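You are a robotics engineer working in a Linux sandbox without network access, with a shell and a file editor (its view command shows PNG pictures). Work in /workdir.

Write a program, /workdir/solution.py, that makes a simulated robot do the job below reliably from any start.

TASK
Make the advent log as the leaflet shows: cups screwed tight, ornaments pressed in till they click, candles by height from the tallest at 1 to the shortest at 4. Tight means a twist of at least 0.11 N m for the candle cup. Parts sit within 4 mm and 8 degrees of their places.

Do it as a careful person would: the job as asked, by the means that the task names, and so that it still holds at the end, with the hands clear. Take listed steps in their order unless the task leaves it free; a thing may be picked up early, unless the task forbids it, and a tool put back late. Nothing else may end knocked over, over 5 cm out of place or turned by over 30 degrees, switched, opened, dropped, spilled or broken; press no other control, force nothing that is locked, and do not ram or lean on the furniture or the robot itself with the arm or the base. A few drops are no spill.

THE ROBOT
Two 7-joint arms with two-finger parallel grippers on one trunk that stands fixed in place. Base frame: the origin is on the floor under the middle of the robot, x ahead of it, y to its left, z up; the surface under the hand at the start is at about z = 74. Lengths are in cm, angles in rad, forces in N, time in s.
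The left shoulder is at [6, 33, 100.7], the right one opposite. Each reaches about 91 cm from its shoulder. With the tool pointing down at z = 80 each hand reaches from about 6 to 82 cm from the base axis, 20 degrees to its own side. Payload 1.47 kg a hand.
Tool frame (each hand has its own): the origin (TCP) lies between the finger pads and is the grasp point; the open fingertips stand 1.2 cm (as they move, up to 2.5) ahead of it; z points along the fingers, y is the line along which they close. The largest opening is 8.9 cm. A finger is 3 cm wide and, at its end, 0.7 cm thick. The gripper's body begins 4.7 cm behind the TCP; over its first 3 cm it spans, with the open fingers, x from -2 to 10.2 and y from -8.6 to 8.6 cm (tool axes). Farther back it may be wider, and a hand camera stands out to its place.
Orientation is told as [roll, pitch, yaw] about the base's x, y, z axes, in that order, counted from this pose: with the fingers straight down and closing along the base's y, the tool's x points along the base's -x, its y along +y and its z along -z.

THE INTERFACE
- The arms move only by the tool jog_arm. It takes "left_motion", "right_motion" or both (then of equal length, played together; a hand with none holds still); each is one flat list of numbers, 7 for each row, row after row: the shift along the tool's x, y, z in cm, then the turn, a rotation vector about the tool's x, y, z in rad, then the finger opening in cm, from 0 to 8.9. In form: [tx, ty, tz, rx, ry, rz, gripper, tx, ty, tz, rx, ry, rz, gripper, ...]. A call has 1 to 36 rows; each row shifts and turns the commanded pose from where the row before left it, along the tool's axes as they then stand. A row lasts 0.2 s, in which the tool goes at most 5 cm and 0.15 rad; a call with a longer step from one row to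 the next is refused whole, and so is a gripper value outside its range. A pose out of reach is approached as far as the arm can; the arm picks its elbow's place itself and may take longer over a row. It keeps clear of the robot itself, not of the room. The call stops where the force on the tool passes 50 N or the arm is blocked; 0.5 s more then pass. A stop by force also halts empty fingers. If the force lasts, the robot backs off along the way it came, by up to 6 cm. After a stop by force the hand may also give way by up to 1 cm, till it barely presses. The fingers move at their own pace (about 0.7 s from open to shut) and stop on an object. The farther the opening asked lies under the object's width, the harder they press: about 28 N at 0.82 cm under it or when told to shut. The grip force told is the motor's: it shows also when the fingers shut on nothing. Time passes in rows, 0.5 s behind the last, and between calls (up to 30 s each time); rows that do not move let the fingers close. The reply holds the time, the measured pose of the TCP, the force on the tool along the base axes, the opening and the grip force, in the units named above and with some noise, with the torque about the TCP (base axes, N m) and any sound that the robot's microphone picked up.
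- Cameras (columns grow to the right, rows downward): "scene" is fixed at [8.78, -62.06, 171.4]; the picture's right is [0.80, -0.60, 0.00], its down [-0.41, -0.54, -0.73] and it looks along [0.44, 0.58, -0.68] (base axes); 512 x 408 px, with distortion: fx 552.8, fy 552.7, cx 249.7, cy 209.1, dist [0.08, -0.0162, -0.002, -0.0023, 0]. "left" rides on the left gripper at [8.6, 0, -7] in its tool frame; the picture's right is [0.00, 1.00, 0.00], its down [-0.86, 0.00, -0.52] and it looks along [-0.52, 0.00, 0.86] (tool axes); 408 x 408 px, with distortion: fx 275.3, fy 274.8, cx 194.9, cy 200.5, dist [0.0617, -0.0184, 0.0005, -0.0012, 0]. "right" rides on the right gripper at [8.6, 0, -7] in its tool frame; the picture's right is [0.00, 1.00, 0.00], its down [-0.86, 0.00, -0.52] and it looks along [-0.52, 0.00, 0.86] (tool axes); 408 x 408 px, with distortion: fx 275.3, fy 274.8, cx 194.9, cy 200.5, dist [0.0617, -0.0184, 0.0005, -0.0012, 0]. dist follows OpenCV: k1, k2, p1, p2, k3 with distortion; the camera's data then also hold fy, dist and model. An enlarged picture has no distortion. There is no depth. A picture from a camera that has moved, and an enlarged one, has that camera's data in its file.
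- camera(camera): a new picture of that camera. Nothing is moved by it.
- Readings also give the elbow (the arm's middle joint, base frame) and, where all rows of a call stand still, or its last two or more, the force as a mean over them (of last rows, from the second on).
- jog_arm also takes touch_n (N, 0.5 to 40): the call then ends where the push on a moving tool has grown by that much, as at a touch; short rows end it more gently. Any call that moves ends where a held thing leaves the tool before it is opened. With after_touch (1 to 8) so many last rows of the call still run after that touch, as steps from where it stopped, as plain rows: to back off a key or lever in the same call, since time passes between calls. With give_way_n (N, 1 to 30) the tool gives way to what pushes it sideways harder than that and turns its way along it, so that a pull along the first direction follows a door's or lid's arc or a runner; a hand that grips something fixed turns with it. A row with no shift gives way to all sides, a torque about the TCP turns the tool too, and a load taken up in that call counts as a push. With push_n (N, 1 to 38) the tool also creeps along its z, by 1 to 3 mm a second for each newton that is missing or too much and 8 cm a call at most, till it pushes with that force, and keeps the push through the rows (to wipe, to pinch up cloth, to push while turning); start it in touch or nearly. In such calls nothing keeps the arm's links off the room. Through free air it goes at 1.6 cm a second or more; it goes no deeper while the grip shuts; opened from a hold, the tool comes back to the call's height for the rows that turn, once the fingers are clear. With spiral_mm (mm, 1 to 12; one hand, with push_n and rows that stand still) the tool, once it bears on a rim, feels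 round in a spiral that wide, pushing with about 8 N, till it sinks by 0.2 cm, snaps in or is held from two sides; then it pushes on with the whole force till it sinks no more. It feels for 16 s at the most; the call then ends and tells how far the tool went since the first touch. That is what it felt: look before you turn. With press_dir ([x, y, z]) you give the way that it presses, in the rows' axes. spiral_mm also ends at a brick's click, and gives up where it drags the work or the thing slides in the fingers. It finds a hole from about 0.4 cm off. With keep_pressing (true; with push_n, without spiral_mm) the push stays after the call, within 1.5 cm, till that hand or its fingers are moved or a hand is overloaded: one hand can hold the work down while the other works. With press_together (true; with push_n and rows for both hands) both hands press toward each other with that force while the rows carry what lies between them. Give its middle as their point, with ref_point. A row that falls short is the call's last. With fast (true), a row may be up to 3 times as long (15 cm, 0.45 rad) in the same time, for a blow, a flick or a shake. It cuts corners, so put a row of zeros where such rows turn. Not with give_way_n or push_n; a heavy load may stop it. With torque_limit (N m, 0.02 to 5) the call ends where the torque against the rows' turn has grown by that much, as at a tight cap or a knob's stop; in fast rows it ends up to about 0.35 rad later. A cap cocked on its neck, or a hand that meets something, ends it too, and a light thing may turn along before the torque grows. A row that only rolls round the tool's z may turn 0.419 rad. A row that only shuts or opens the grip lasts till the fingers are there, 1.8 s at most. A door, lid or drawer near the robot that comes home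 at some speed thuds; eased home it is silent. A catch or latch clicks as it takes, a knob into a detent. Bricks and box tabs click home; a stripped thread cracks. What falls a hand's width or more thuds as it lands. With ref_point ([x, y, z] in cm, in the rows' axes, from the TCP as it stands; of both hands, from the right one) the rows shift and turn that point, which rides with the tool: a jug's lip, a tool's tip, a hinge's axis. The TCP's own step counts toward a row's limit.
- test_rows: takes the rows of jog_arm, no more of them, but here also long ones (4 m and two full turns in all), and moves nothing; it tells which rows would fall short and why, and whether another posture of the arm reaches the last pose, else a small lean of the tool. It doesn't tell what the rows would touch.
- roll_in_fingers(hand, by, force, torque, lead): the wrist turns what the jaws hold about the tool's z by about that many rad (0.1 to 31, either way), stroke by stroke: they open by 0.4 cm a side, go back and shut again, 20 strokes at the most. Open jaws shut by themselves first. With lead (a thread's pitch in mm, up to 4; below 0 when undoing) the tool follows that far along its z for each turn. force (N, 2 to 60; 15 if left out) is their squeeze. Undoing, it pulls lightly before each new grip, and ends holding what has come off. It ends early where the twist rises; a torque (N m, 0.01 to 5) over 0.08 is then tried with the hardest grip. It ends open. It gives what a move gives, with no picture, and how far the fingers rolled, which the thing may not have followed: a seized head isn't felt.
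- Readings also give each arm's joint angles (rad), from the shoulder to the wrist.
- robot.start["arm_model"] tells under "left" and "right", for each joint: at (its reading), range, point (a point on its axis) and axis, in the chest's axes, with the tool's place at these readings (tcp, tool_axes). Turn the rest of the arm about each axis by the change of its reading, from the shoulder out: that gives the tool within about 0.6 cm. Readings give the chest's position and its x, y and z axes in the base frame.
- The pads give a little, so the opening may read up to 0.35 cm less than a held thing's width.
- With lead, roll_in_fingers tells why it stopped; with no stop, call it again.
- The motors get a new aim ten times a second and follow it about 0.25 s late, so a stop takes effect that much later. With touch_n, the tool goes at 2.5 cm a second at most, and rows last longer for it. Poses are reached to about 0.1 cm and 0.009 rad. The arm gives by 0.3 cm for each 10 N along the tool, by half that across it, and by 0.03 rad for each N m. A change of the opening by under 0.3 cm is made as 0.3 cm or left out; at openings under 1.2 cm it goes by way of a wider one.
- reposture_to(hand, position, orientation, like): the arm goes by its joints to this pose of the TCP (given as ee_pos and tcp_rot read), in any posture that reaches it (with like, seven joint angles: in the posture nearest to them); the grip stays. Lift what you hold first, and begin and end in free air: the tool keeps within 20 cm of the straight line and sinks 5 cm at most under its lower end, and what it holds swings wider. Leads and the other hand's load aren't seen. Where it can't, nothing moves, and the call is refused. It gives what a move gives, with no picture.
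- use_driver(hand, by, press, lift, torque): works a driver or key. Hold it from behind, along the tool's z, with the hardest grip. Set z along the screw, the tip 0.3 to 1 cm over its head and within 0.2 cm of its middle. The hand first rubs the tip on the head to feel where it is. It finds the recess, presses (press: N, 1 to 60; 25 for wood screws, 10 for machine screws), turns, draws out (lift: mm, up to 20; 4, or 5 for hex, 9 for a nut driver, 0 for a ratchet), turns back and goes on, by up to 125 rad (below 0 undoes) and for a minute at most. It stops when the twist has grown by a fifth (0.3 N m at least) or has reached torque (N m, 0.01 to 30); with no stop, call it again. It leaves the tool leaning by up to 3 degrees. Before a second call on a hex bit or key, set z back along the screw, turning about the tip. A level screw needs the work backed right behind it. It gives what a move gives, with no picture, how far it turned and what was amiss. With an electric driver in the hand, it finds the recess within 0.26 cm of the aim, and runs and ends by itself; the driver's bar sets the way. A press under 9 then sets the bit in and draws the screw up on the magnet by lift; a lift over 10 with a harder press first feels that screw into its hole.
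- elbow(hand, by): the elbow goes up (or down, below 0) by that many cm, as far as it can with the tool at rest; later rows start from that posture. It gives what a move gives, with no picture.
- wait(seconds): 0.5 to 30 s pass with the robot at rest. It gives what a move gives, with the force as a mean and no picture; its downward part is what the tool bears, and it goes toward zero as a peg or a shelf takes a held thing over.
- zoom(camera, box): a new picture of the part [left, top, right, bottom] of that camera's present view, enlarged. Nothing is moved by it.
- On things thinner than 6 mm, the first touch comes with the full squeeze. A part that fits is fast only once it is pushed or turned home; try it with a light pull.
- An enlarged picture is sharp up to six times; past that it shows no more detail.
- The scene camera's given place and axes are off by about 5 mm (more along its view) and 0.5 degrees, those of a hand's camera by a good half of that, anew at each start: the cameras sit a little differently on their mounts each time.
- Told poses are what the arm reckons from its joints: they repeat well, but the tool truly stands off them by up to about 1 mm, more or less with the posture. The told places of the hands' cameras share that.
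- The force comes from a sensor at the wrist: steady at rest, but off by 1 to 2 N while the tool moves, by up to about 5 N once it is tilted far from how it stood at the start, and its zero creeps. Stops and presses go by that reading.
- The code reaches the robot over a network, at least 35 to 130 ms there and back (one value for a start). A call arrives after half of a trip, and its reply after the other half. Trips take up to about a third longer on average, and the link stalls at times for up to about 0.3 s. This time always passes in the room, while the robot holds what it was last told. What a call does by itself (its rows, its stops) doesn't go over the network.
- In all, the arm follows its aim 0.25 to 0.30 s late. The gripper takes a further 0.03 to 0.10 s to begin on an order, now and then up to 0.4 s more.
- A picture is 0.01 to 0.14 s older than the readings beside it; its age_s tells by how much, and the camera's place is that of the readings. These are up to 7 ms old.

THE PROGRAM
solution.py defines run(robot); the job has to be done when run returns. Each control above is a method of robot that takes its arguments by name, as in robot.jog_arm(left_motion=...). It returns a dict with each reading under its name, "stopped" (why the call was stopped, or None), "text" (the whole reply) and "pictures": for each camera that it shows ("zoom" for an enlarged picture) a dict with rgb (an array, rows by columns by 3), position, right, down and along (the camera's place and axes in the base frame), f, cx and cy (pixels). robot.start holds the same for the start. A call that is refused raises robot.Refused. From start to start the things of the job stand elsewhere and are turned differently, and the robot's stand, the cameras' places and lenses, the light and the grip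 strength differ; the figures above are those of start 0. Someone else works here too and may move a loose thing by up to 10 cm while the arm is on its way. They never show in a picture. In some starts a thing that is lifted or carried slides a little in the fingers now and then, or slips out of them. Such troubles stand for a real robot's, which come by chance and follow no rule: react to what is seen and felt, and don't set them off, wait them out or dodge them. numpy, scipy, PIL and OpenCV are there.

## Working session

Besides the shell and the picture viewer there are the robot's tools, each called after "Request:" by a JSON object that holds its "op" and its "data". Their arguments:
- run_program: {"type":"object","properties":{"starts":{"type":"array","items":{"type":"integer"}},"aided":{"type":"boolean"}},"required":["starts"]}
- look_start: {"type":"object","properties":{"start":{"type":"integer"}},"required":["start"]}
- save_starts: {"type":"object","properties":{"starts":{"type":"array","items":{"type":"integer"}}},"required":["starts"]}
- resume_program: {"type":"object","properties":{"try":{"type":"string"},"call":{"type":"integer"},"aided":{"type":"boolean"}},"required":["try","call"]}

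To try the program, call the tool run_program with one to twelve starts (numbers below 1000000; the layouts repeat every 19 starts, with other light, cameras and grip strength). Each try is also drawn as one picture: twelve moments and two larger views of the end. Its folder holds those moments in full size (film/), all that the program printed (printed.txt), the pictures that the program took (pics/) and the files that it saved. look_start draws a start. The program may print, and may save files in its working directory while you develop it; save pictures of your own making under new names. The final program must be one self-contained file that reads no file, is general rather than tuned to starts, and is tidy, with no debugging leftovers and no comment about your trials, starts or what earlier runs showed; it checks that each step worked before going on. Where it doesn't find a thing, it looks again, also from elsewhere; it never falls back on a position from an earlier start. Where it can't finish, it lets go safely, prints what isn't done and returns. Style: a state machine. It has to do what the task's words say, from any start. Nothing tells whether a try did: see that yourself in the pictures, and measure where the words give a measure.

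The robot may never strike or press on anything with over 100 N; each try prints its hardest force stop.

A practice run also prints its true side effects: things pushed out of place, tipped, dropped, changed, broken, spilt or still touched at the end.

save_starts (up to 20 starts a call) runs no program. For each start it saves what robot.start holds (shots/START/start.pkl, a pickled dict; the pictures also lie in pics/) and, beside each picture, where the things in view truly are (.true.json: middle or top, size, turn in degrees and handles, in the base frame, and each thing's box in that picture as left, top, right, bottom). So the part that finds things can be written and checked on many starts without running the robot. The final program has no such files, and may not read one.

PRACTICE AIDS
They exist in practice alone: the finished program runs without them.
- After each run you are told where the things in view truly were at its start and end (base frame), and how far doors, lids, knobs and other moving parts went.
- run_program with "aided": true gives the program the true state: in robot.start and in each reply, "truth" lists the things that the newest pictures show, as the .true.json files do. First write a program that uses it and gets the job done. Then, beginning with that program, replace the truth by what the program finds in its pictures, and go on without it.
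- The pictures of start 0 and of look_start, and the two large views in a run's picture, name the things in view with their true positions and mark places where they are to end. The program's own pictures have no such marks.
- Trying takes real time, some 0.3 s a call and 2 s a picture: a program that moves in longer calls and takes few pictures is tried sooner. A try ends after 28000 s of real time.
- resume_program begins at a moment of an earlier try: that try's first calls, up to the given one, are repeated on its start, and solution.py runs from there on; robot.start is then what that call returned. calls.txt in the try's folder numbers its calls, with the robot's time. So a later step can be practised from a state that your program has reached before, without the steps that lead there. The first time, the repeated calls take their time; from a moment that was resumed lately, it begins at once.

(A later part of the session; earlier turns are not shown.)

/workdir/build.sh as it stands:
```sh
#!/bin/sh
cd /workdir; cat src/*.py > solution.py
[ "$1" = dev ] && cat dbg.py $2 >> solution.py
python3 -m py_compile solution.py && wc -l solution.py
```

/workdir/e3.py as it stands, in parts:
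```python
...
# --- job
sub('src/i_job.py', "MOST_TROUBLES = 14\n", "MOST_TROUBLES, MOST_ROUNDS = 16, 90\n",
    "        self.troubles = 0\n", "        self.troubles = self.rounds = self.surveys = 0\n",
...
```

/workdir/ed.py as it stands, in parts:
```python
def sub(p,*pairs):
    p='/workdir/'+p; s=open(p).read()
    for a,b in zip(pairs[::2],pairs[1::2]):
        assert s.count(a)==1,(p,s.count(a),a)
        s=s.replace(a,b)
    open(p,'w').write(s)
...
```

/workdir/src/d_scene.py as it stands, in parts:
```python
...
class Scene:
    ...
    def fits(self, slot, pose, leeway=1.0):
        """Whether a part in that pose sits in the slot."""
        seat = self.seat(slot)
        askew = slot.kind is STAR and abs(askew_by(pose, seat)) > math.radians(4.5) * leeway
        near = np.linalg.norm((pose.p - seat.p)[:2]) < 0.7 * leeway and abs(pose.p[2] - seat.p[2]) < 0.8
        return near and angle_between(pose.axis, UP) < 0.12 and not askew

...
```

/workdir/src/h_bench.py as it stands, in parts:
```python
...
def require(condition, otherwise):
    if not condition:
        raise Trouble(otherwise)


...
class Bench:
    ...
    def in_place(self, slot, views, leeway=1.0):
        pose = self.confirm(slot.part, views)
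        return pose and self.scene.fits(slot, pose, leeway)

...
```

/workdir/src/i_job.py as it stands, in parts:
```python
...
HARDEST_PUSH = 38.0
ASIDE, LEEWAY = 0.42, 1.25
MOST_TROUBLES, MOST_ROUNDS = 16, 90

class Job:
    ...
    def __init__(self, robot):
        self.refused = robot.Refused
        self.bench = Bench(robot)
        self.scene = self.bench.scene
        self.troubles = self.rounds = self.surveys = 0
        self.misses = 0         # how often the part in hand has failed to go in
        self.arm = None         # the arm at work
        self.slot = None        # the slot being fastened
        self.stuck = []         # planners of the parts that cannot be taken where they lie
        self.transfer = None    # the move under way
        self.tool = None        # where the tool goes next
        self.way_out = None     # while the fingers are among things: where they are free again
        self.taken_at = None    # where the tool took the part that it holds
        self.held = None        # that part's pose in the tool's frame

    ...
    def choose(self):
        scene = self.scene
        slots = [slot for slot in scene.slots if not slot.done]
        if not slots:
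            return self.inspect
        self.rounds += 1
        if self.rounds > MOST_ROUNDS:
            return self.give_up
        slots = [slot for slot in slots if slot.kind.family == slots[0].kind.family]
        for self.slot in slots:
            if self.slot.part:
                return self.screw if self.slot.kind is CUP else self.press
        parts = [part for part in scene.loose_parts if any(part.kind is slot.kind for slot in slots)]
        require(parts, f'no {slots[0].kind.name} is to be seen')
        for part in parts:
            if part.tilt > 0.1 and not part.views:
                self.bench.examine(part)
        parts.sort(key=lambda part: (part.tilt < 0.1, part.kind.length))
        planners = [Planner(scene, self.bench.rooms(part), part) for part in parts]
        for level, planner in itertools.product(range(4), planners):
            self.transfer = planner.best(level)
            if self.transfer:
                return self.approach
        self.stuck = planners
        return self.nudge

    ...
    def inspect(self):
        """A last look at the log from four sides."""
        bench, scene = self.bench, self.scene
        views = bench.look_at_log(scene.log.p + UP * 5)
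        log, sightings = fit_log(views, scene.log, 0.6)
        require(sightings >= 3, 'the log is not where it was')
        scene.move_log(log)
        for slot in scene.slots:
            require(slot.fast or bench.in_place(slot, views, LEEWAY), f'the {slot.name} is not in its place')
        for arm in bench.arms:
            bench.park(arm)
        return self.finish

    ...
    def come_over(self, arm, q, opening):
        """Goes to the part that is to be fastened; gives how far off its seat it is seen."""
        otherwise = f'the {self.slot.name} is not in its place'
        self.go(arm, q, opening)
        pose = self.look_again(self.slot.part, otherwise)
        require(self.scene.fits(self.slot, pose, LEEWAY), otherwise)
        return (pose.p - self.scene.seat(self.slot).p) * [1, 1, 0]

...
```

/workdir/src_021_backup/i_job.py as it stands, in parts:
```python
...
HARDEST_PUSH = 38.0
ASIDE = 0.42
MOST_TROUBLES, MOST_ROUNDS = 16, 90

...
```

```bash
cd /workdir; for s in 264 228; do sed -n '/^PRESS/,$p' runs/022_start$s/dbg.txt | cut -c1-210; done
```

```text
PRESS t=108 cpu=17
      #74 109 rep l  [36.01, 32.94, 105.45] [  0. -24. -20.] F [0.3, 0.7, -0.3] Tz -0.09 w 8.88 ('q', array([-0.16, -0.96,  0.03,  2.65,  0.24,  1.1 ,  2.57]))  
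      #75 110 jog r  [68.75, 0.0, 94.22] [  0.  22. -88.] F [-0.3, 0.4, 0.3] Tz -0.02 w 0.0   
      #76 112 rep r  [67.46, 2.42, 94.64] [ 12.   6. -87.] F [-0.5, 0.1, 0.0] Tz -0.03 w 0.0 ('q', array([ 0.52,  0.7 ,  0.  ,  1.16, -0.  ,  1.05, -1.09]))  
  confirm d4 star moved [ 0.02 -0.02 -0.  ] c [68.85  3.07 82.94] err [ 0.15 -0.13 -0.06] tilt 0.0 true 0 [4.98 5.69]
      #78 113 jog r  [68.23, 2.91, 91.5] [ 12.   6. -87.] F [-0.3, 0.0, 0.0] Tz 0.0 w 0.0   
      #79 116 jog r {'touch_n': 3} [68.27, 2.93, 90.82] [ 12.   6. -87.] F [-0.3, 0.2, 1.0] Tz -0.02 w 0.0  stopped in row 7 (right): TOUCH 
      #80 116 jog r  [68.16, 2.86, 90.72] [ 12.   6. -87.] F [-0.4, 0.0, 2.8] Tz -0.02 w 0.0   
      #81 117 jog r  [68.22, 2.92, 90.69] [ 12.   6. -87.] F [-0.5, 0.1, 4.8] Tz -0.01 w 0.0   
      #82 118 jog r  [68.18, 2.91, 90.58] [ 12.   6. -87.] F [-1.5, -0.1, 6.2] Tz -0.01 w 0.0   ['heard: snap']
      #83 119 jog r  [68.11, 2.84, 90.87] [ 12.   6. -86.] F [0.0, 0.3, -0.1] Tz -0.02 w 0.0   
      #84 120 jog r  [68.11, 2.85, 90.9] [ 12.   6. -86.] F [-0.1, 0.2, 0.1] Tz -0.02 w 0.0   
      #85 121 jog r  [67.37, 2.36, 94.58] [ 12.   6. -86.] F [-0.1, 0.2, 0.1] Tz -0.02 w 0.0   
  confirm d5 star moved [-0.   -0.05  0.  ] c [68.82  3.04 82.85] err [ 0.12 -0.16 -0.05] tilt 0.0 true 0 [5.09 5.71]
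XX after press askew 0.1 [('log slice', [68.7, 3.2, 76.6], -89.0), ('star pick', [68.7, 3.2, 82.9], -89.0), ('advent log leaflet', [92.8, 0.5, 87.3], -91.0)]
      #87 123 jog r  [67.37, 2.36, 94.58] [ 12.   6. -86.] F [0.0, 0.3, 0.0] Tz -0.02 w 2.4   
      #88 127 jog r {'touch_n': 6} [68.77, 3.21, 87.54] [ 12.   6. -86.] F [0.0, 0.1, 0.4] Tz -0.01 w 2.4   
      #89 128 jog r  [68.53, 3.21, 87.47] [ 10.   6. -86.] F [-2.6, -0.4, 1.0] Tz -0.19 w 1.36   
      #90 129 jog r  [68.53, 3.21, 87.48] [ 10.   6. -87.] F [-2.7, -0.5, 1.0] Tz -0.19 w 1.36   
      #91 130 jog r {'torque_limit': 0.08} [68.52, 3.2, 87.51] [  9.   6. -88.] F [1.1, 1.0, 0.1] Tz 0.01 w 1.2  stopped in row 4 (right): TORQUE 
      #92 132 jog r  [68.5, 3.2, 87.51] [  9.   6. -88.] F [2.0, 1.5, 0.9] Tz 0.02 w 1.2   
      #93 133 jog r  [68.56, 3.23, 87.49] [ 10.   6. -88.] F [-0.1, 0.1, 0.2] Tz -0.02 w 2.4   
      #94 134 jog r  [67.31, 2.45, 94.52] [ 12.   6. -87.] F [0.0, 0.1, 0.0] Tz -0.01 w 2.4   
  confirm d6 star moved [ 0.01 -0.06  0.  ] c [68.84  3.03 82.85] err [ 0.14 -0.17 -0.05] tilt 0.0 true 0 [5.17 5.7 ]
XX after twist 0.08 askew -0.1 [('log slice', [68.7, 3.2, 76.6], -88.0), ('star pick', [68.7, 3.2, 82.9], -88.0), ('advent log leaflet', [92.8, 0.5, 87.3], -91.0)]
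      #96 135 jog r  [67.35, 2.45, 94.51] [ 12.   6. -87.] F [-0.1, 0.0, 0.1] Tz -0.01 w 2.4   
      #97 139 jog r {'touch_n': 6} [68.91, 3.27, 87.48] [ 12.   6. -87.] F [0.0, 0.2, 0.4] Tz -0.01 w 2.4   
      #98 140 jog r  [68.6, 3.29, 87.39] [ 11.   6. -87.] F [-4.2, -0.8, 1.1] Tz -0.15 w 1.4   
      #99 141 jog r  [68.6, 3.29, 87.39] [ 11.   6. -87.] F [-4.2, -0.7, 0.9] Tz -0.17 w 1.36   
      #100 143 jog r {'torque_limit': 0.2} [68.57, 3.28, 87.43] [ 10.   6. -89.] F [1.5, 1.1, 1.2] Tz 0.09 w 1.32  stopped in row 5 (right): TORQUE 
      #101 144 jog r  [68.56, 3.28, 87.44] [ 10.   6. -89.] F [2.1, 1.7, 1.5] Tz 0.1 w 1.32   
      #102 145 jog r  [68.6, 3.31, 87.43] [ 11.   6. -89.] F [-0.1, 0.0, 0.3] Tz -0.02 w 2.36   
      #103 146 jog r  [67.26, 2.44, 94.51] [ 12.   6. -87.] F [0.2, 0.1, -0.1] Tz 0.0 w 2.36   
  confirm d7 star moved [ 0.08 -0.06  0.  ] c [68.91  3.03 82.85] err [ 0.21 -0.17 -0.05] tilt 0.0 true 0 [5.26 5.71]
XX after twist 0.2 askew -0.2 [('log slice', [68.7, 3.2, 76.6], -88.0), ('star pick', [68.7, 3.2, 82.9], -88.0), ('advent log leaflet', [92.8, 0.5, 87.3], -91.0)]
PRESS t=94 cpu=18
      #75 97 rep r  [35.96, -32.92, 105.35] [  0. -24.  20.] F [-0.3, -0.1, -0.4] Tz 0.0 w 2.24 ('q', array([-0.15, -0.97,  0.02,  2.66,  0.24,  1.09,  2.58]))  
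      #76 99 jog l  [35.96, 33.0, 105.42] [  0. -24. -20.] F [-0.1, -0.1, 0.3] Tz 0.02 w 0.0   
      #77 101 rep l  [65.96, 6.55, 94.82] [ -0.  -0. -84.] F [-0.3, -0.2, 0.6] Tz 0.0 w 0.0 ('q', array([ 0.4 ,  0.7 ,  0.02,  1.1 , -0.01,  1.35,  2.1 ]))  
  confirm d4 star moved [-0.02 -0.07 -0.  ] c [65.97  6.57 82.94] err [-0.03  0.07 -0.06] tilt 0.0 true 0 [4.62 4.79]
      #79 102 jog l  [65.98, 6.61, 91.53] [ -0.  -0. -83.] F [-0.3, -0.5, 0.2] Tz 0.0 w 0.0   
      #80 105 jog l {'touch_n': 3} [66.01, 6.61, 90.81] [ -0.  -0. -83.] F [-0.3, -0.4, 1.3] Tz -0.01 w 0.0  stopped in row 7 (left): TOUCH 
      #81 105 jog l  [66.01, 6.63, 90.79] [  0.  -0. -83.] F [-0.1, -0.3, 3.9] Tz -0.01 w 0.0   
      #82 106 jog l  [66.05, 6.51, 90.77] [  0.  -0. -83.] F [-0.2, -0.1, 6.1] Tz 0.0 w 0.0   
      #83 107 jog l  [66.04, 6.6, 90.67] [  0.  -0. -83.] F [-1.0, 0.4, 8.4] Tz 0.0 w 0.0   ['heard: snap']
      #84 108 jog l  [66.0, 6.63, 90.98] [  0.   0. -83.] F [0.0, -0.2, 0.1] Tz -0.01 w 0.0   
      #85 109 jog l  [65.99, 6.62, 90.97] [  0.   0. -83.] F [-0.1, -0.2, 0.1] Tz -0.01 w 0.0   
      #86 110 jog l  [65.96, 6.66, 94.67] [  0.   0. -83.] F [-0.1, -0.2, 0.4] Tz 0.0 w 0.0   
  confirm d5 star moved [ 0.03 -0.1   0.  ] c [66.02  6.54 82.85] err [-0.08  0.04 -0.05] tilt 0.0 true 0 [4.68 4.88]
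XX after press askew -2.3 [('log slice', [66.1, 6.5, 76.6], -88.0), ('star pick', [66.1, 6.5, 82.9], -85.0), ('advent log leaflet', [93.2, 2.5, 87.3], -91.0)]
      #88 111 jog l  [65.97, 6.66, 94.67] [  0.   0. -83.] F [-0.1, -0.2, 0.6] Tz 0.0 w 2.41   
      #89 115 jog l {'touch_n': 6} [65.96, 6.63, 87.41] [  0.   0. -83.] F [0.0, -0.5, 0.3] Tz 0.0 w 2.41   
      #90 116 jog l  [65.98, 6.65, 87.42] [  0.   0. -84.] F [1.1, 0.0, 0.2] Tz -0.31 w 0.84   
      #91 117 jog l  [65.98, 6.65, 87.42] [  0.   0. -84.] F [1.3, 0.3, 0.4] Tz -0.33 w 0.84   
      #92 118 jog l {'torque_limit': 0.08} [65.99, 6.65, 87.41] [  0.   0. -85.] F [0.0, 0.1, 0.3] Tz 0.0 w 0.81  stopped in row 3 (left): TORQUE 
      #93 119 jog l  [65.99, 6.66, 87.42] [  0.   0. -85.] F [0.0, -0.3, 0.5] Tz 0.01 w 0.81   
      #94 120 jog l  [65.99, 6.66, 87.42] [  0.   0. -85.] F [-0.1, -0.3, 0.2] Tz 0.0 w 2.35   
      #95 122 jog l  [65.92, 6.65, 94.71] [  0.   0. -84.] F [-0.1, -0.5, 0.2] Tz 0.0 w 2.35   
  confirm d6 star moved [-0.01 -0.09  0.  ] c [65.99  6.55 82.85] err [-0.01  0.05 -0.05] tilt 0.0 true 0 [4.62 4.86]
XX after twist 0.08 askew -2.9 [('log slice', [66.0, 6.5, 76.6], -88.0), ('star pick', [66.0, 6.5, 82.9], -85.0), ('advent log leaflet', [93.2, 2.5, 87.3], -91.0)]
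      #97 123 jog l  [65.92, 6.65, 94.7] [  0.   0. -84.] F [-0.1, -0.4, 0.1] Tz 0.0 w 2.35   
      #98 126 jog l {'touch_n': 6} [65.95, 6.6, 87.51] [  0.   0. -84.] F [-0.1, -0.4, 0.4] Tz 0.0 w 2.35   
      #99 127 jog l  [65.98, 6.62, 87.5] [  0.   0. -84.] F [0.8, 0.1, 0.5] Tz -0.34 w 0.84   
      #100 128 jog l  [65.98, 6.62, 87.5] [  0.   0. -84.] F [1.0, 0.7, 0.6] Tz -0.37 w 0.84   
      #101 130 jog l {'torque_limit': 0.2} [65.98, 6.62, 87.5] [  0.   0. -85.] F [-0.2, 0.1, 0.3] Tz 0.03 w 0.81  stopped in row 4 (left): TORQUE 
      #102 131 jog l  [65.98, 6.62, 87.5] [  0.   0. -85.] F [-0.1, -0.1, 0.3] Tz 0.06 w 0.81   
      #103 132 jog l  [65.98, 6.62, 87.49] [  0.   0. -85.] F [-0.4, -0.4, 0.2] Tz 0.0 w 2.35   
      #104 133 jog l  [65.99, 6.58, 94.71] [ -0.   0. -84.] F [0.2, -0.4, -0.2] Tz 0.01 w 2.35   
  confirm d7 star moved [ 0.   -0.06  0.  ] c [65.99  6.58 82.85] err [-0.01 -0.02 -0.05] tilt 0.0 true 0 [4.59 4.79]
XX after twist 0.2 askew -3.3 [('log slice', [66.0, 6.6, 76.6], -88.0), ('star pick', [66.0, 6.6, 82.9], -85.0), ('advent log leaflet', [93.2, 2.5, 87.3], -91.0)]
```

```bash
cd /workdir; sleep 200; cat /tmp/t13.txt | cut -c1-150; for d in runs/0{19,20,21}_*; do sed -n '/^INSPECT/,$p' $d/dbg.txt | grep NONE | cut -c1-80; done
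```

```text
layout 0 [66.118  6.504]
   toadstool [ 60. -23.  78.] 0 right -> SLOT [66. 14.] lean 22 w 3.28 cost 2.5 = 1.4 0.2 0.8
   22.1 s
layout 1 [59.832 -6.976]
   cup [48. 14. 75.] 88 right -> SLOT [65. -2.] lean 32 w 2.9 cost 6.8 = 2.9 3.5 0.4
   cup [ 71. -24.  76.] 83 right -> lie [ 38. -17.] lean 92 w 2.9 cost 4.0 = 3.5 0.0 0.3
   cup [ 38. -18.  75.] 86 right -> SLOT [ 65. -12.] lean 32 w 2.9 cost 5.5 = 2.9 2.1 0.4
   cone [ 53. -20.  75.] 107 right -> lie [ 37. -16.] lean 103 w 2.88 cost 3.5 = 3.1 0.0 0.3
   cone [ 40. -16.  75.] 105 right -> SLOT [52. -7.] lean 83 w 2.88 cost 8.7 = 3.6 0.5 4.3
   22.1 s
layout 2 [62.356  8.912]
   cup [ 75. -25.  75.] 84 right -> lie [ 38. -11.] lean 92 w 2.9 cost 3.9 = 3.5 0.0 0.2
   cup [ 38. -12.  75.] 86 right -> SLOT [67. 13.] lean 32 w 2.9 cost 6.1 = 2.9 2.2 0.9
   toadstool [ 46. -22.  76.] 101 right -> SLOT [62.  1.] lean 45 w 3.28 cost 5.9 = 3.5 1.5 0.8
   27.7 s
layout 3 [59.027 -5.796]
   cup [57. 30. 75.] 87 left -> up [40. 20.] lean 55 w 2.9 cost 5.6 = 3.4 0.4 1.6
   cup [ 68. -44.  76.] 77 right -> up [ 38. -14.] lean 63 w 2.9 cost 5.0 = 2.1 0.5 2.2
   cone [ 52. -43.  75.] 108 right -> SLOT [67. -6.] lean 45 w 2.88 cost 7.7 = 3.1 2.7 1.7
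   toadstool [ 44. -25.  75.] 156 right -> lie [ 38. -18.] lean 130 w 3.28 cost 5.5 = 3.8 0.7 0.8
   toadstool [ 38. -21.  76.] 99 right -> SLOT [59.  2.] lean 45 w 3.28 cost 6.4 = 3.5 1.9 0.8
   36.2 s
layout 4 [62.336  3.142]
   cup [ 80. -29.  76.] 80 right -> lie [40. -7.] lean 92 w 2.9 cost 4.0 = 3.5 0.3 0.0
   cup [40. -8. 75.] 86 right -> SLOT [66. -2.] lean 32 w 2.9 cost 5.6 = 2.9 2.2 0.4
   cone [ 46. -20.  75.] 107 right -> SLOT [61. -4.] lean 45 w 2.88 cost 8.4 = 3.1 3.4 1.7
   toadstool [ 56. -34.  75.] 127 right -> lie [ 46. -22.] lean 115 w 3.28 cost 4.1 = 3.8 0.1 0.1
   toadstool [ 43. -19.  76.] 99 right -> SLOT [70.  1.] lean 45 w 3.28 cost 6.9 = 2.2 3.4 1.2
   22.1 s
layout 5 [60.098 -0.744]
   cup [ 74. -21.  75.] 86 right -> lie [ 38. -11.] lean 92 w 2.9 cost 6.0 = 4.2 1.4 0.2
   cup [ 38. -12.  75.] 86 right -> SLOT [56.  4.] lean 32 w 2.9 cost 5.7 = 2.9 2.2 0.4
   cone [ 47. -21.  75.] 88 right -> SLOT [68. -1.] lean 45 w 2.88 cost 7.3 = 3.1 2.4 1.7
   cone [ 75. -34.  75.] 109 right -> lie [ 38. -18.] lean 103 w 2.88 cost 3.7 = 3.1 0.2 0.4
   cone [ 40. -20.  75.] 105 right -> SLOT [52. -0.] lean 69 w 2.88 cost 8.5 = 3.3 1.6 3.3
   25.4 s
layout 6 [63.996 -7.113]
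   cone [ 83. -43.  75.] 108 right -> lie [ 44. -17.] lean 115 w 2.88 cost 5.5 = 3.8 1.6 0.0
   cone [ 44. -20.  75.] 105 right -> SLOT [63.  1.] lean 63 w 2.88 cost 8.0 = 3.2 2.2 2.4
   NONE cone [ 78. -30.  75.] 110 [('left', []), ('right', [])]
   short candle [77. 26. 78.] 0 left -> SLOT [ 69. -11.] lean 22 w 1.97 cost 2.1 = 1.4 0.2 0.5
   20.1 s
layout 7 [52.834  8.224]
   cup [57. 45. 76.] 75 left -> lie [39. 25.] lean 75 w 2.9 cost 3.3 = 3.2 0.0 0.0
   cup [40. 26. 75.] 86 left -> SLOT [49. 14.] lean 32 w 2.9 cost 5.4 = 2.9 1.9 0.4
   cone [ 78. -22.  75.] 108 right -> lie [ 42. -26.] lean 115 w 2.88 cost 4.7 = 3.8 0.8 0.1
   cone [ 40. -24.  75.] 105 right -> SLOT [45. 10.] lean 45 w 2.88 cost 9.2 = 3.1 3.8 2.1
   27.0 s
layout 8 [59.506  2.622]
   cup [ 79. -19.  75.] 84 right -> lie [ 40. -23.] lean 103 w 2.9 cost 5.2 = 3.8 1.1 0.1
   cup [ 40. -24.  75.] 86 right -> SLOT [55.  8.] lean 32 w 2.9 cost 5.3 = 2.9 1.8 0.4
   toadstool [ 52. -19.  75.] 127 right -> lie [ 44. -18.] lean 115 w 3.28 cost 4.1 = 3.8 0.1 0.1
   toadstool [ 44. -21.  76.] 99 right -> SLOT [60. 10.] lean 45 w 3.28 cost 7.1 = 2.2 3.2 1.6
   20.5 s
layout 9 [65.253  4.997]
   cup [53. 26. 75.] 87 left -> SLOT [70.  0.] lean 32 w 2.9 cost 6.6 = 2.9 3.2 0.4
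   cup [ 74. -29.  77.] 0 right -> SLOT [70. 10.] lean 22 w 2.9 cost 1.8 = 1.2 0.2 0.4
   cone [67. -8. 76.] 77 right -> SLOT [57.  5.] lean 75 w 2.88 cost 7.0 = 3.0 0.4 3.3
   cone [ 83. -23.  75.] 107 right -> lie [ 44. -17.] lean 115 w 2.88 cost 6.4 = 3.8 2.4 0.0
   cone [ 44. -20.  75.] 105 right -> SLOT [73.  5.] lean 45 w 2.88 cost 8.7 = 3.1 3.3 1.9
   toadstool [ 54. -10.  76.] 99 right -> SLOT [65. -3.] lean 55 w 3.28 cost 7.7 = 3.7 2.2 1.5
   15.0 s
layout 10 [63.5    4.738]
   cup [ 78. -22.  75.] 86 right -> lie [ 43. -21.] lean 103 w 2.9 cost 4.2 = 3.5 0.2 0.3
   cup [ 42. -20.  75.] 86 right -> SLOT [68.  0.] lean 32 w 2.9 cost 5.4 = 2.9 2.0 0.4
   cone [ 59. -10.  75.] 108 right -> SLOT [63. 13.] lean 83 w 2.88 cost 11.4 = 3.6 0.6 7.0
   toadstool [ 59. -29.  78.] 0 right -> SLOT [71.  5.] lean 22 w 3.28 cost 1.9 = 1.4 0.2 0.2
   star [70. -5. 76.] 77 right -> lie [ 38. -24.] lean 75 w 1.55 cost 6.9 = 6.2 0.1 0.6
   star [ 44. -18.  76.] 77 right -> SLOT [64.  5.] lean 32 w 0.79 cost 3.9 = 2.3 0.8 0.7
   18.6 s
layout 11 [59.379  5.104]
   cup [ 74. -28.  76.] 83 right -> lie [ 37. -20.] lean 83 w 2.9 cost 3.8 = 3.3 0.2 0.3
   cup [ 38. -20.  75.] 86 right -> up [ 38. -20.] lean 63 w 2.9 cost 6.3 = 3.2 0.7 2.1
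   star [70. -8. 75.] 92 right -> SLOT [59.  5.] lean 92 w 4.87 cost 13.6 = 6.3 1.0 6.0
   21.9 s
layout 12 [62.959 -1.615]
   cone [ 64. -38.  75.] 109 right -> SLOT [55. -2.] lean 63 w 2.88 cost 10.2 = 3.2 4.1 2.7
   star [ 69. -15.  76.] 79 right -> SLOT [63. -2.] lean 83 w 0.79 cost 9.4 = 3.4 3.0 2.8
   21.4 s
layout 13 [64.842  3.843]
   cup [54. 19. 76.] 39 left -> SLOT [60.  9.] lean 32 w 2.9 cost 1.8 = 1.2 0.2 0.4
   cup [63. 40. 75.] 86 left -> lie [43. 19.] lean 75 w 2.9 cost 3.3 = 3.2 0.0 0.0
   cup [44. 20. 75.] 86 left -> SLOT [70.  8.] lean 32 w 2.9 cost 5.0 = 2.9 1.6 0.4
   toadstool [ 50. -23.  76.] 97 right -> SLOT [65. -4.] lean 32 w 3.28 cost 5.0 = 2.3 2.1 0.4
   star [ 86. -24.  75.] 93 right -> lie [ 48. -24.] lean 103 w 1.55 cost 8.5 = 6.5 1.0 0.7
   star [ 42. -18.  75.] 93 right -> SLOT [65.  4.] lean 75 w 4.87 cost 11.5 = 6.4 1.9 2.9
   20.3 s
layout 14 [61.515  8.51 ]
   cup [46. 27. 75.] 86 right -> SLOT [66.  4.] lean 32 w 2.9 cost 7.2 = 2.9 3.9 0.4
   cup [ 75. -21.  76.] 82 right -> lie [ 37. -19.] lean 83 w 2.9 cost 4.6 = 3.6 0.7 0.2
   cup [ 38. -18.  75.] 86 left -> SLOT [66. 13.] lean 32 w 2.9 cost 5.9 = 2.2 3.3 0.4
   NONE cone [49. -8. 75.] 88 [('left', []), ('right', [])]
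   toadstool [ 49. -25.  76.] 100 right -> SLOT [62.  1.] lean 45 w 3.28 cost 7.6 = 3.1 3.5 0.8
   18.0 s
layout 15 [61.292 -1.32 ]
   cup [ 74. -32.  75.] 84 right -> lie [ 37. -20.] lean 83 w 2.9 cost 4.0 = 3.3 0.4 0.3
   cup [ 38. -20.  75.] 86 right -> up [ 38. -20.] lean 69 w 2.9 cost 6.9 = 3.3 0.7 2.6
   cone [ 62. -37.  75.] 109 right -> SLOT [54. -0.] lean 75 w 2.88 cost 10.2 = 3.8 3.2 3.0
   star [ 74. -19.  75.] 93 right -> lie [ 34. -24.] lean 83 w 0.55 cost 9.1 = 5.7 2.0 1.2
   star [ 40. -18.  75.] 93 right -> SLOT [61. -1.] lean 75 w 4.87 cost 11.1 = 6.4 1.5 2.9
   28.0 s
layout 16 [59.858 -6.966]
   cup [ 69. -20.  76.] 45 right -> SLOT [ 55. -12.] lean 7 w 2.9 cost 1.5 = 0.9 0.5 0.0
   cup [54. 11. 76.] 83 left -> up [40. 22.] lean 63 w 2.9 cost 7.1 = 3.2 1.6 2.1
   cone [ 47. -30.  75.] 108 right -> SLOT [52. -7.] lean 63 w 2.88 cost 9.5 = 3.2 3.3 2.7
   star [ 49. -21.  75.] 92 left -> SLOT [60. -7.] lean 83 w 4.87 cost 13.1 = 6.1 2.8 3.7
   23.9 s
  confirm d66 cone NONE [12.71 25.26]
  confirm d71 cone NONE [11.2  21.86]
```

```bash
cd /workdir; grep -E "PLAN cone|NUDGE" runs/019_start215/dbg.txt runs/021_start234/dbg.txt runs/021_start242/dbg.txt runs/020_start223/dbg.txt| cut -c1-170; cat t18.py; tail -12 /tmp/t13.txt | cut -c1-150
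```

```text
runs/019_start215/dbg.txt:  PLAN cone [ 83. -43.  75.] 105 right -> lie [ 44.  -17.4  76.1] lean 115 w 2.88 hold [1.81 0.   1.65] cost 5.8 = 3.8 1.9 0.0
runs/019_start215/dbg.txt:  PLAN cone [ 44. -20.  75.] 107 right -> SLOT [63.2  0.6 77.9] lean 75 w 2.88 hold [1.93 0.   3.02] cost 7.9 = 3.5 1.2 3.1
runs/019_start215/dbg.txt:NUDGE t=802 cpu=42
runs/019_start215/dbg.txt:NUDGE t=861 cpu=54
runs/019_start215/dbg.txt:  PLAN cone [ 81. -27.  75.] 103 right -> lie [ 42.1 -21.9  76.1] lean 103 w 2.88 hold [1.88 0.   1.76] cost 5.9 = 4.1 1.5 0.2
runs/019_start215/dbg.txt:  PLAN cone [ 44. -21.  75.] 88 right -> SLOT [ 64.8 -14.8  77.9] lean 69 w 2.88 hold [1.76 0.   3.5 ] cost 6.9 = 3.6 0.8 2.3
runs/021_start234/dbg.txt:  PLAN cone [ 83. -43.  75.] 107 right -> lie [ 44.  -17.4  76.1] lean 115 w 2.88 hold [1.81 0.   1.65] cost 5.7 = 3.8 1.8 0.0
runs/021_start234/dbg.txt:  PLAN cone [ 44. -20.  75.] 106 right -> SLOT [63.2  0.6 77.9] lean 63 w 2.88 hold [1.78 0.   3.41] cost 7.9 = 3.2 2.1 2.4
runs/021_start234/dbg.txt:NUDGE t=639 cpu=34
runs/021_start234/dbg.txt:NUDGE t=707 cpu=44
runs/021_start234/dbg.txt:  PLAN cone [ 80. -31.  75.] 106 right -> lie [ 42.1 -21.9  76.1] lean 103 w 2.88 hold [2.02 0.   2.34] cost 5.8 = 4.1 1.5 0.2
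runs/021_start234/dbg.txt:  PLAN cone [ 44. -19.  75.] 107 right -> hole [56.3 -8.  77.9] lean 83 w 2.88 hold [1.98 0.   2.74] cost 9.3 = 3.6 1.3 4.1
runs/021_start234/dbg.txt:  PLAN cone [56. -8. 80.] 0 right -> SLOT [ 64.9 -14.8  77.9] lean 0 w 2.88 hold [0.   0.   4.15] cost 1.1 = 1.1 0.0 0.0
runs/021_start242/dbg.txt:  PLAN cone [ 61. -21.  77.] 0 right -> SLOT [53.8  8.4 77.9] lean 0 w 2.88 hold [0.   0.   4.15] cost 1.2 = 1.1 0.1 0.0
runs/021_start242/dbg.txt:NUDGE t=717 cpu=55
runs/021_start242/dbg.txt:  PLAN cone [45. -8. 75.] 107 left -> SLOT [69.4  8.5 77.9] lean 45 w 2.88 hold [1.63 0.   3.7 ] cost 8.5 = 3.1 3.6 1.7
runs/021_start242/dbg.txt:  PLAN cone [45. -8. 75.] 106 left -> SLOT [69.4  8.5 77.9] lean 45 w 2.88 hold [1.63 0.   3.7 ] cost 11.7 = 3.1 6.2 2.3
runs/020_start223/dbg.txt:  PLAN cone [ 61. -21.  77.] 0 right -> SLOT [53.8  8.4 77.9] lean 0 w 2.88 hold [0.   0.   4.15] cost 1.3 = 1.1 0.1 0.0
runs/020_start223/dbg.txt:NUDGE t=639 cpu=37
runs/020_start223/dbg.txt:  PLAN cone [45. -8. 75.] 108 right -> SLOT [69.4  8.7 77.9] lean 45 w 2.88 hold [1.63 0.   3.7 ] cost 7.9 = 3.1 2.7 2.0
from dlib import *
np.set_printoptions(precision=1,suppress=True,linewidth=200)
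def go(tag,b,p):
    sc=b.scene
    for step in range(4):
        t=time.time(); pl=Planner(sc,b.rooms(p),p); r=next(((l,round(x.cost,1)) for l in range(4) if (x:=pl.best(l))),None); t1=time.time()
        if r and step: print('   takeable',r); return
        n=best_nudge(pl)
        print(tag,p.kind.name,p.middle,'now',r,n and (round(n.cost,1),n.arm.hand,n.tool(UP*fingertip(0)),n.tool.axis,n.stroke),'%.1fs'%(time.time()-t1))
        if not n: return
        p.pose=p.pose.shifted(n.stroke-.5*unit(n.stroke))
for f in ('0816','0887','0955'):
    F=glob.glob('runs/020_start221/scene_*.pkl'); f=min(F,key=lambda x:abs(int(x[-8:-4])-int(f)-1))
    b=bench_at(12,load_scene(f)); go(f[-8:-4],b,[p for p in b.scene.parts if p.kind is STAR][0])
for i,name,xy in ((6,'cone',(78,-30)),(14,'cone',(49,-8)),(10,'star',(70,-5)),(17,'cup',(80,-16)),(1,'cone',(53,-20)),(15,'star',(74,-19)),(18,'toadstool',(74,-25))):
    sc=scene_of(i); b=bench_at(i,sc)
    if name!='cup': sc.parts=[p for p in sc.parts if p.kind is not CUP]
    go(i,b,min((p for p in sc.parts if p.kind.name==name),key=lambda p:np.linalg.norm(p.middle[:2]-xy)))
layout 17 [68.69  3.31]
   cup [ 80. -16.  75.] 90 right -> lie [ 40. -23.] lean 75 w 2.9 cost 5.8 = 3.9 1.6 0.1
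   cup [ 40. -22.  75.] 86 right -> SLOT [74. -1.] lean 22 w 2.9 cost 5.1 = 2.7 2.2 0.2
   cone [ 51. -13.  75.] 87 right -> SLOT [61.  3.] lean 55 w 2.88 cost 6.6 = 3.0 1.5 1.9
   cone [ 66. -27.  78.] 0 right -> SLOT [76.  4.] lean 22 w 2.88 cost 4.0 = 2.3 0.9 0.6
   toadstool [ 52. -18.  75.] 157 right -> lie [ 44. -18.] lean 130 w 3.28 cost 5.5 = 3.8 0.8 0.8
   toadstool [ 44. -21.  76.] 99 right -> SLOT [69. -4.] lean 45 w 3.28 cost 6.1 = 3.5 1.6 0.9
   toadstool [ 62. -31.  76.] 102 right -> lie [ 46. -22.] lean 115 w 3.28 cost 5.5 = 3.8 1.4 0.1
   toadstool [ 43. -19.  76.] 99 right -> SLOT [68. 11.] lean 45 w 3.28 cost 7.9 = 2.2 3.4 1.9
   star [ 72. -21.  83.] 0 right -> SLOT [69.  3.] lean 22 w 0.79 cost 1.8 = 1.4 0.2 0.2
   tall candle [74. 22. 79.] 0 left -> SLOT [74. -1.] lean 22 w 1.97 cost 1.7 = 1.4 0.2 0.2
   16.1 s
```

View /workdir/shots/14/pics/000_scene.png

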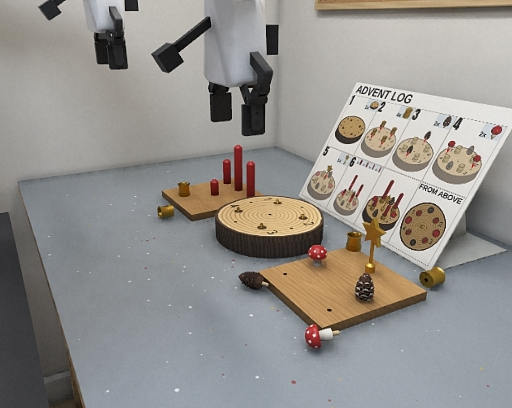

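```bash
cd /workdir; cat > /tmp/e.py <<'EOF'
from ed import *
sub('src/i_job.py','''        for slot in scene.slots:
            require(slot.fast or bench.in_place(slot, views, LEEWAY), f'the {slot.name} is not in its place')
''','''        self.amiss = [slot for slot in scene.slots if not bench.in_place(slot, views, 1.75)]
        require(all(slot.fast for slot in self.amiss), 'a candle is not in its place')
''','''        self.transfer = None    # the move under way
''','''        self.amiss = []         # slots that did not look right at the last inspection
        self.transfer = None    # the move under way
''','if not slot.done]\n        print','if not slot.done or slot in self.amiss]\n        print',
'ASIDE, LEEWAY = 0.42, 1.25\n','ASIDE = 0.42\n','fits(self.slot, pose, LEEWAY)','fits(self.slot, pose, leeway=1.25)','in_place(slot, views, 1.75)','in_place(slot, views, leeway=1.75)')
EOF
PYTHONPATH=. python3 /tmp/e.py; ./build.sh dev; awk 'length>120' src/*.py
```

```text
2354 solution.py
```

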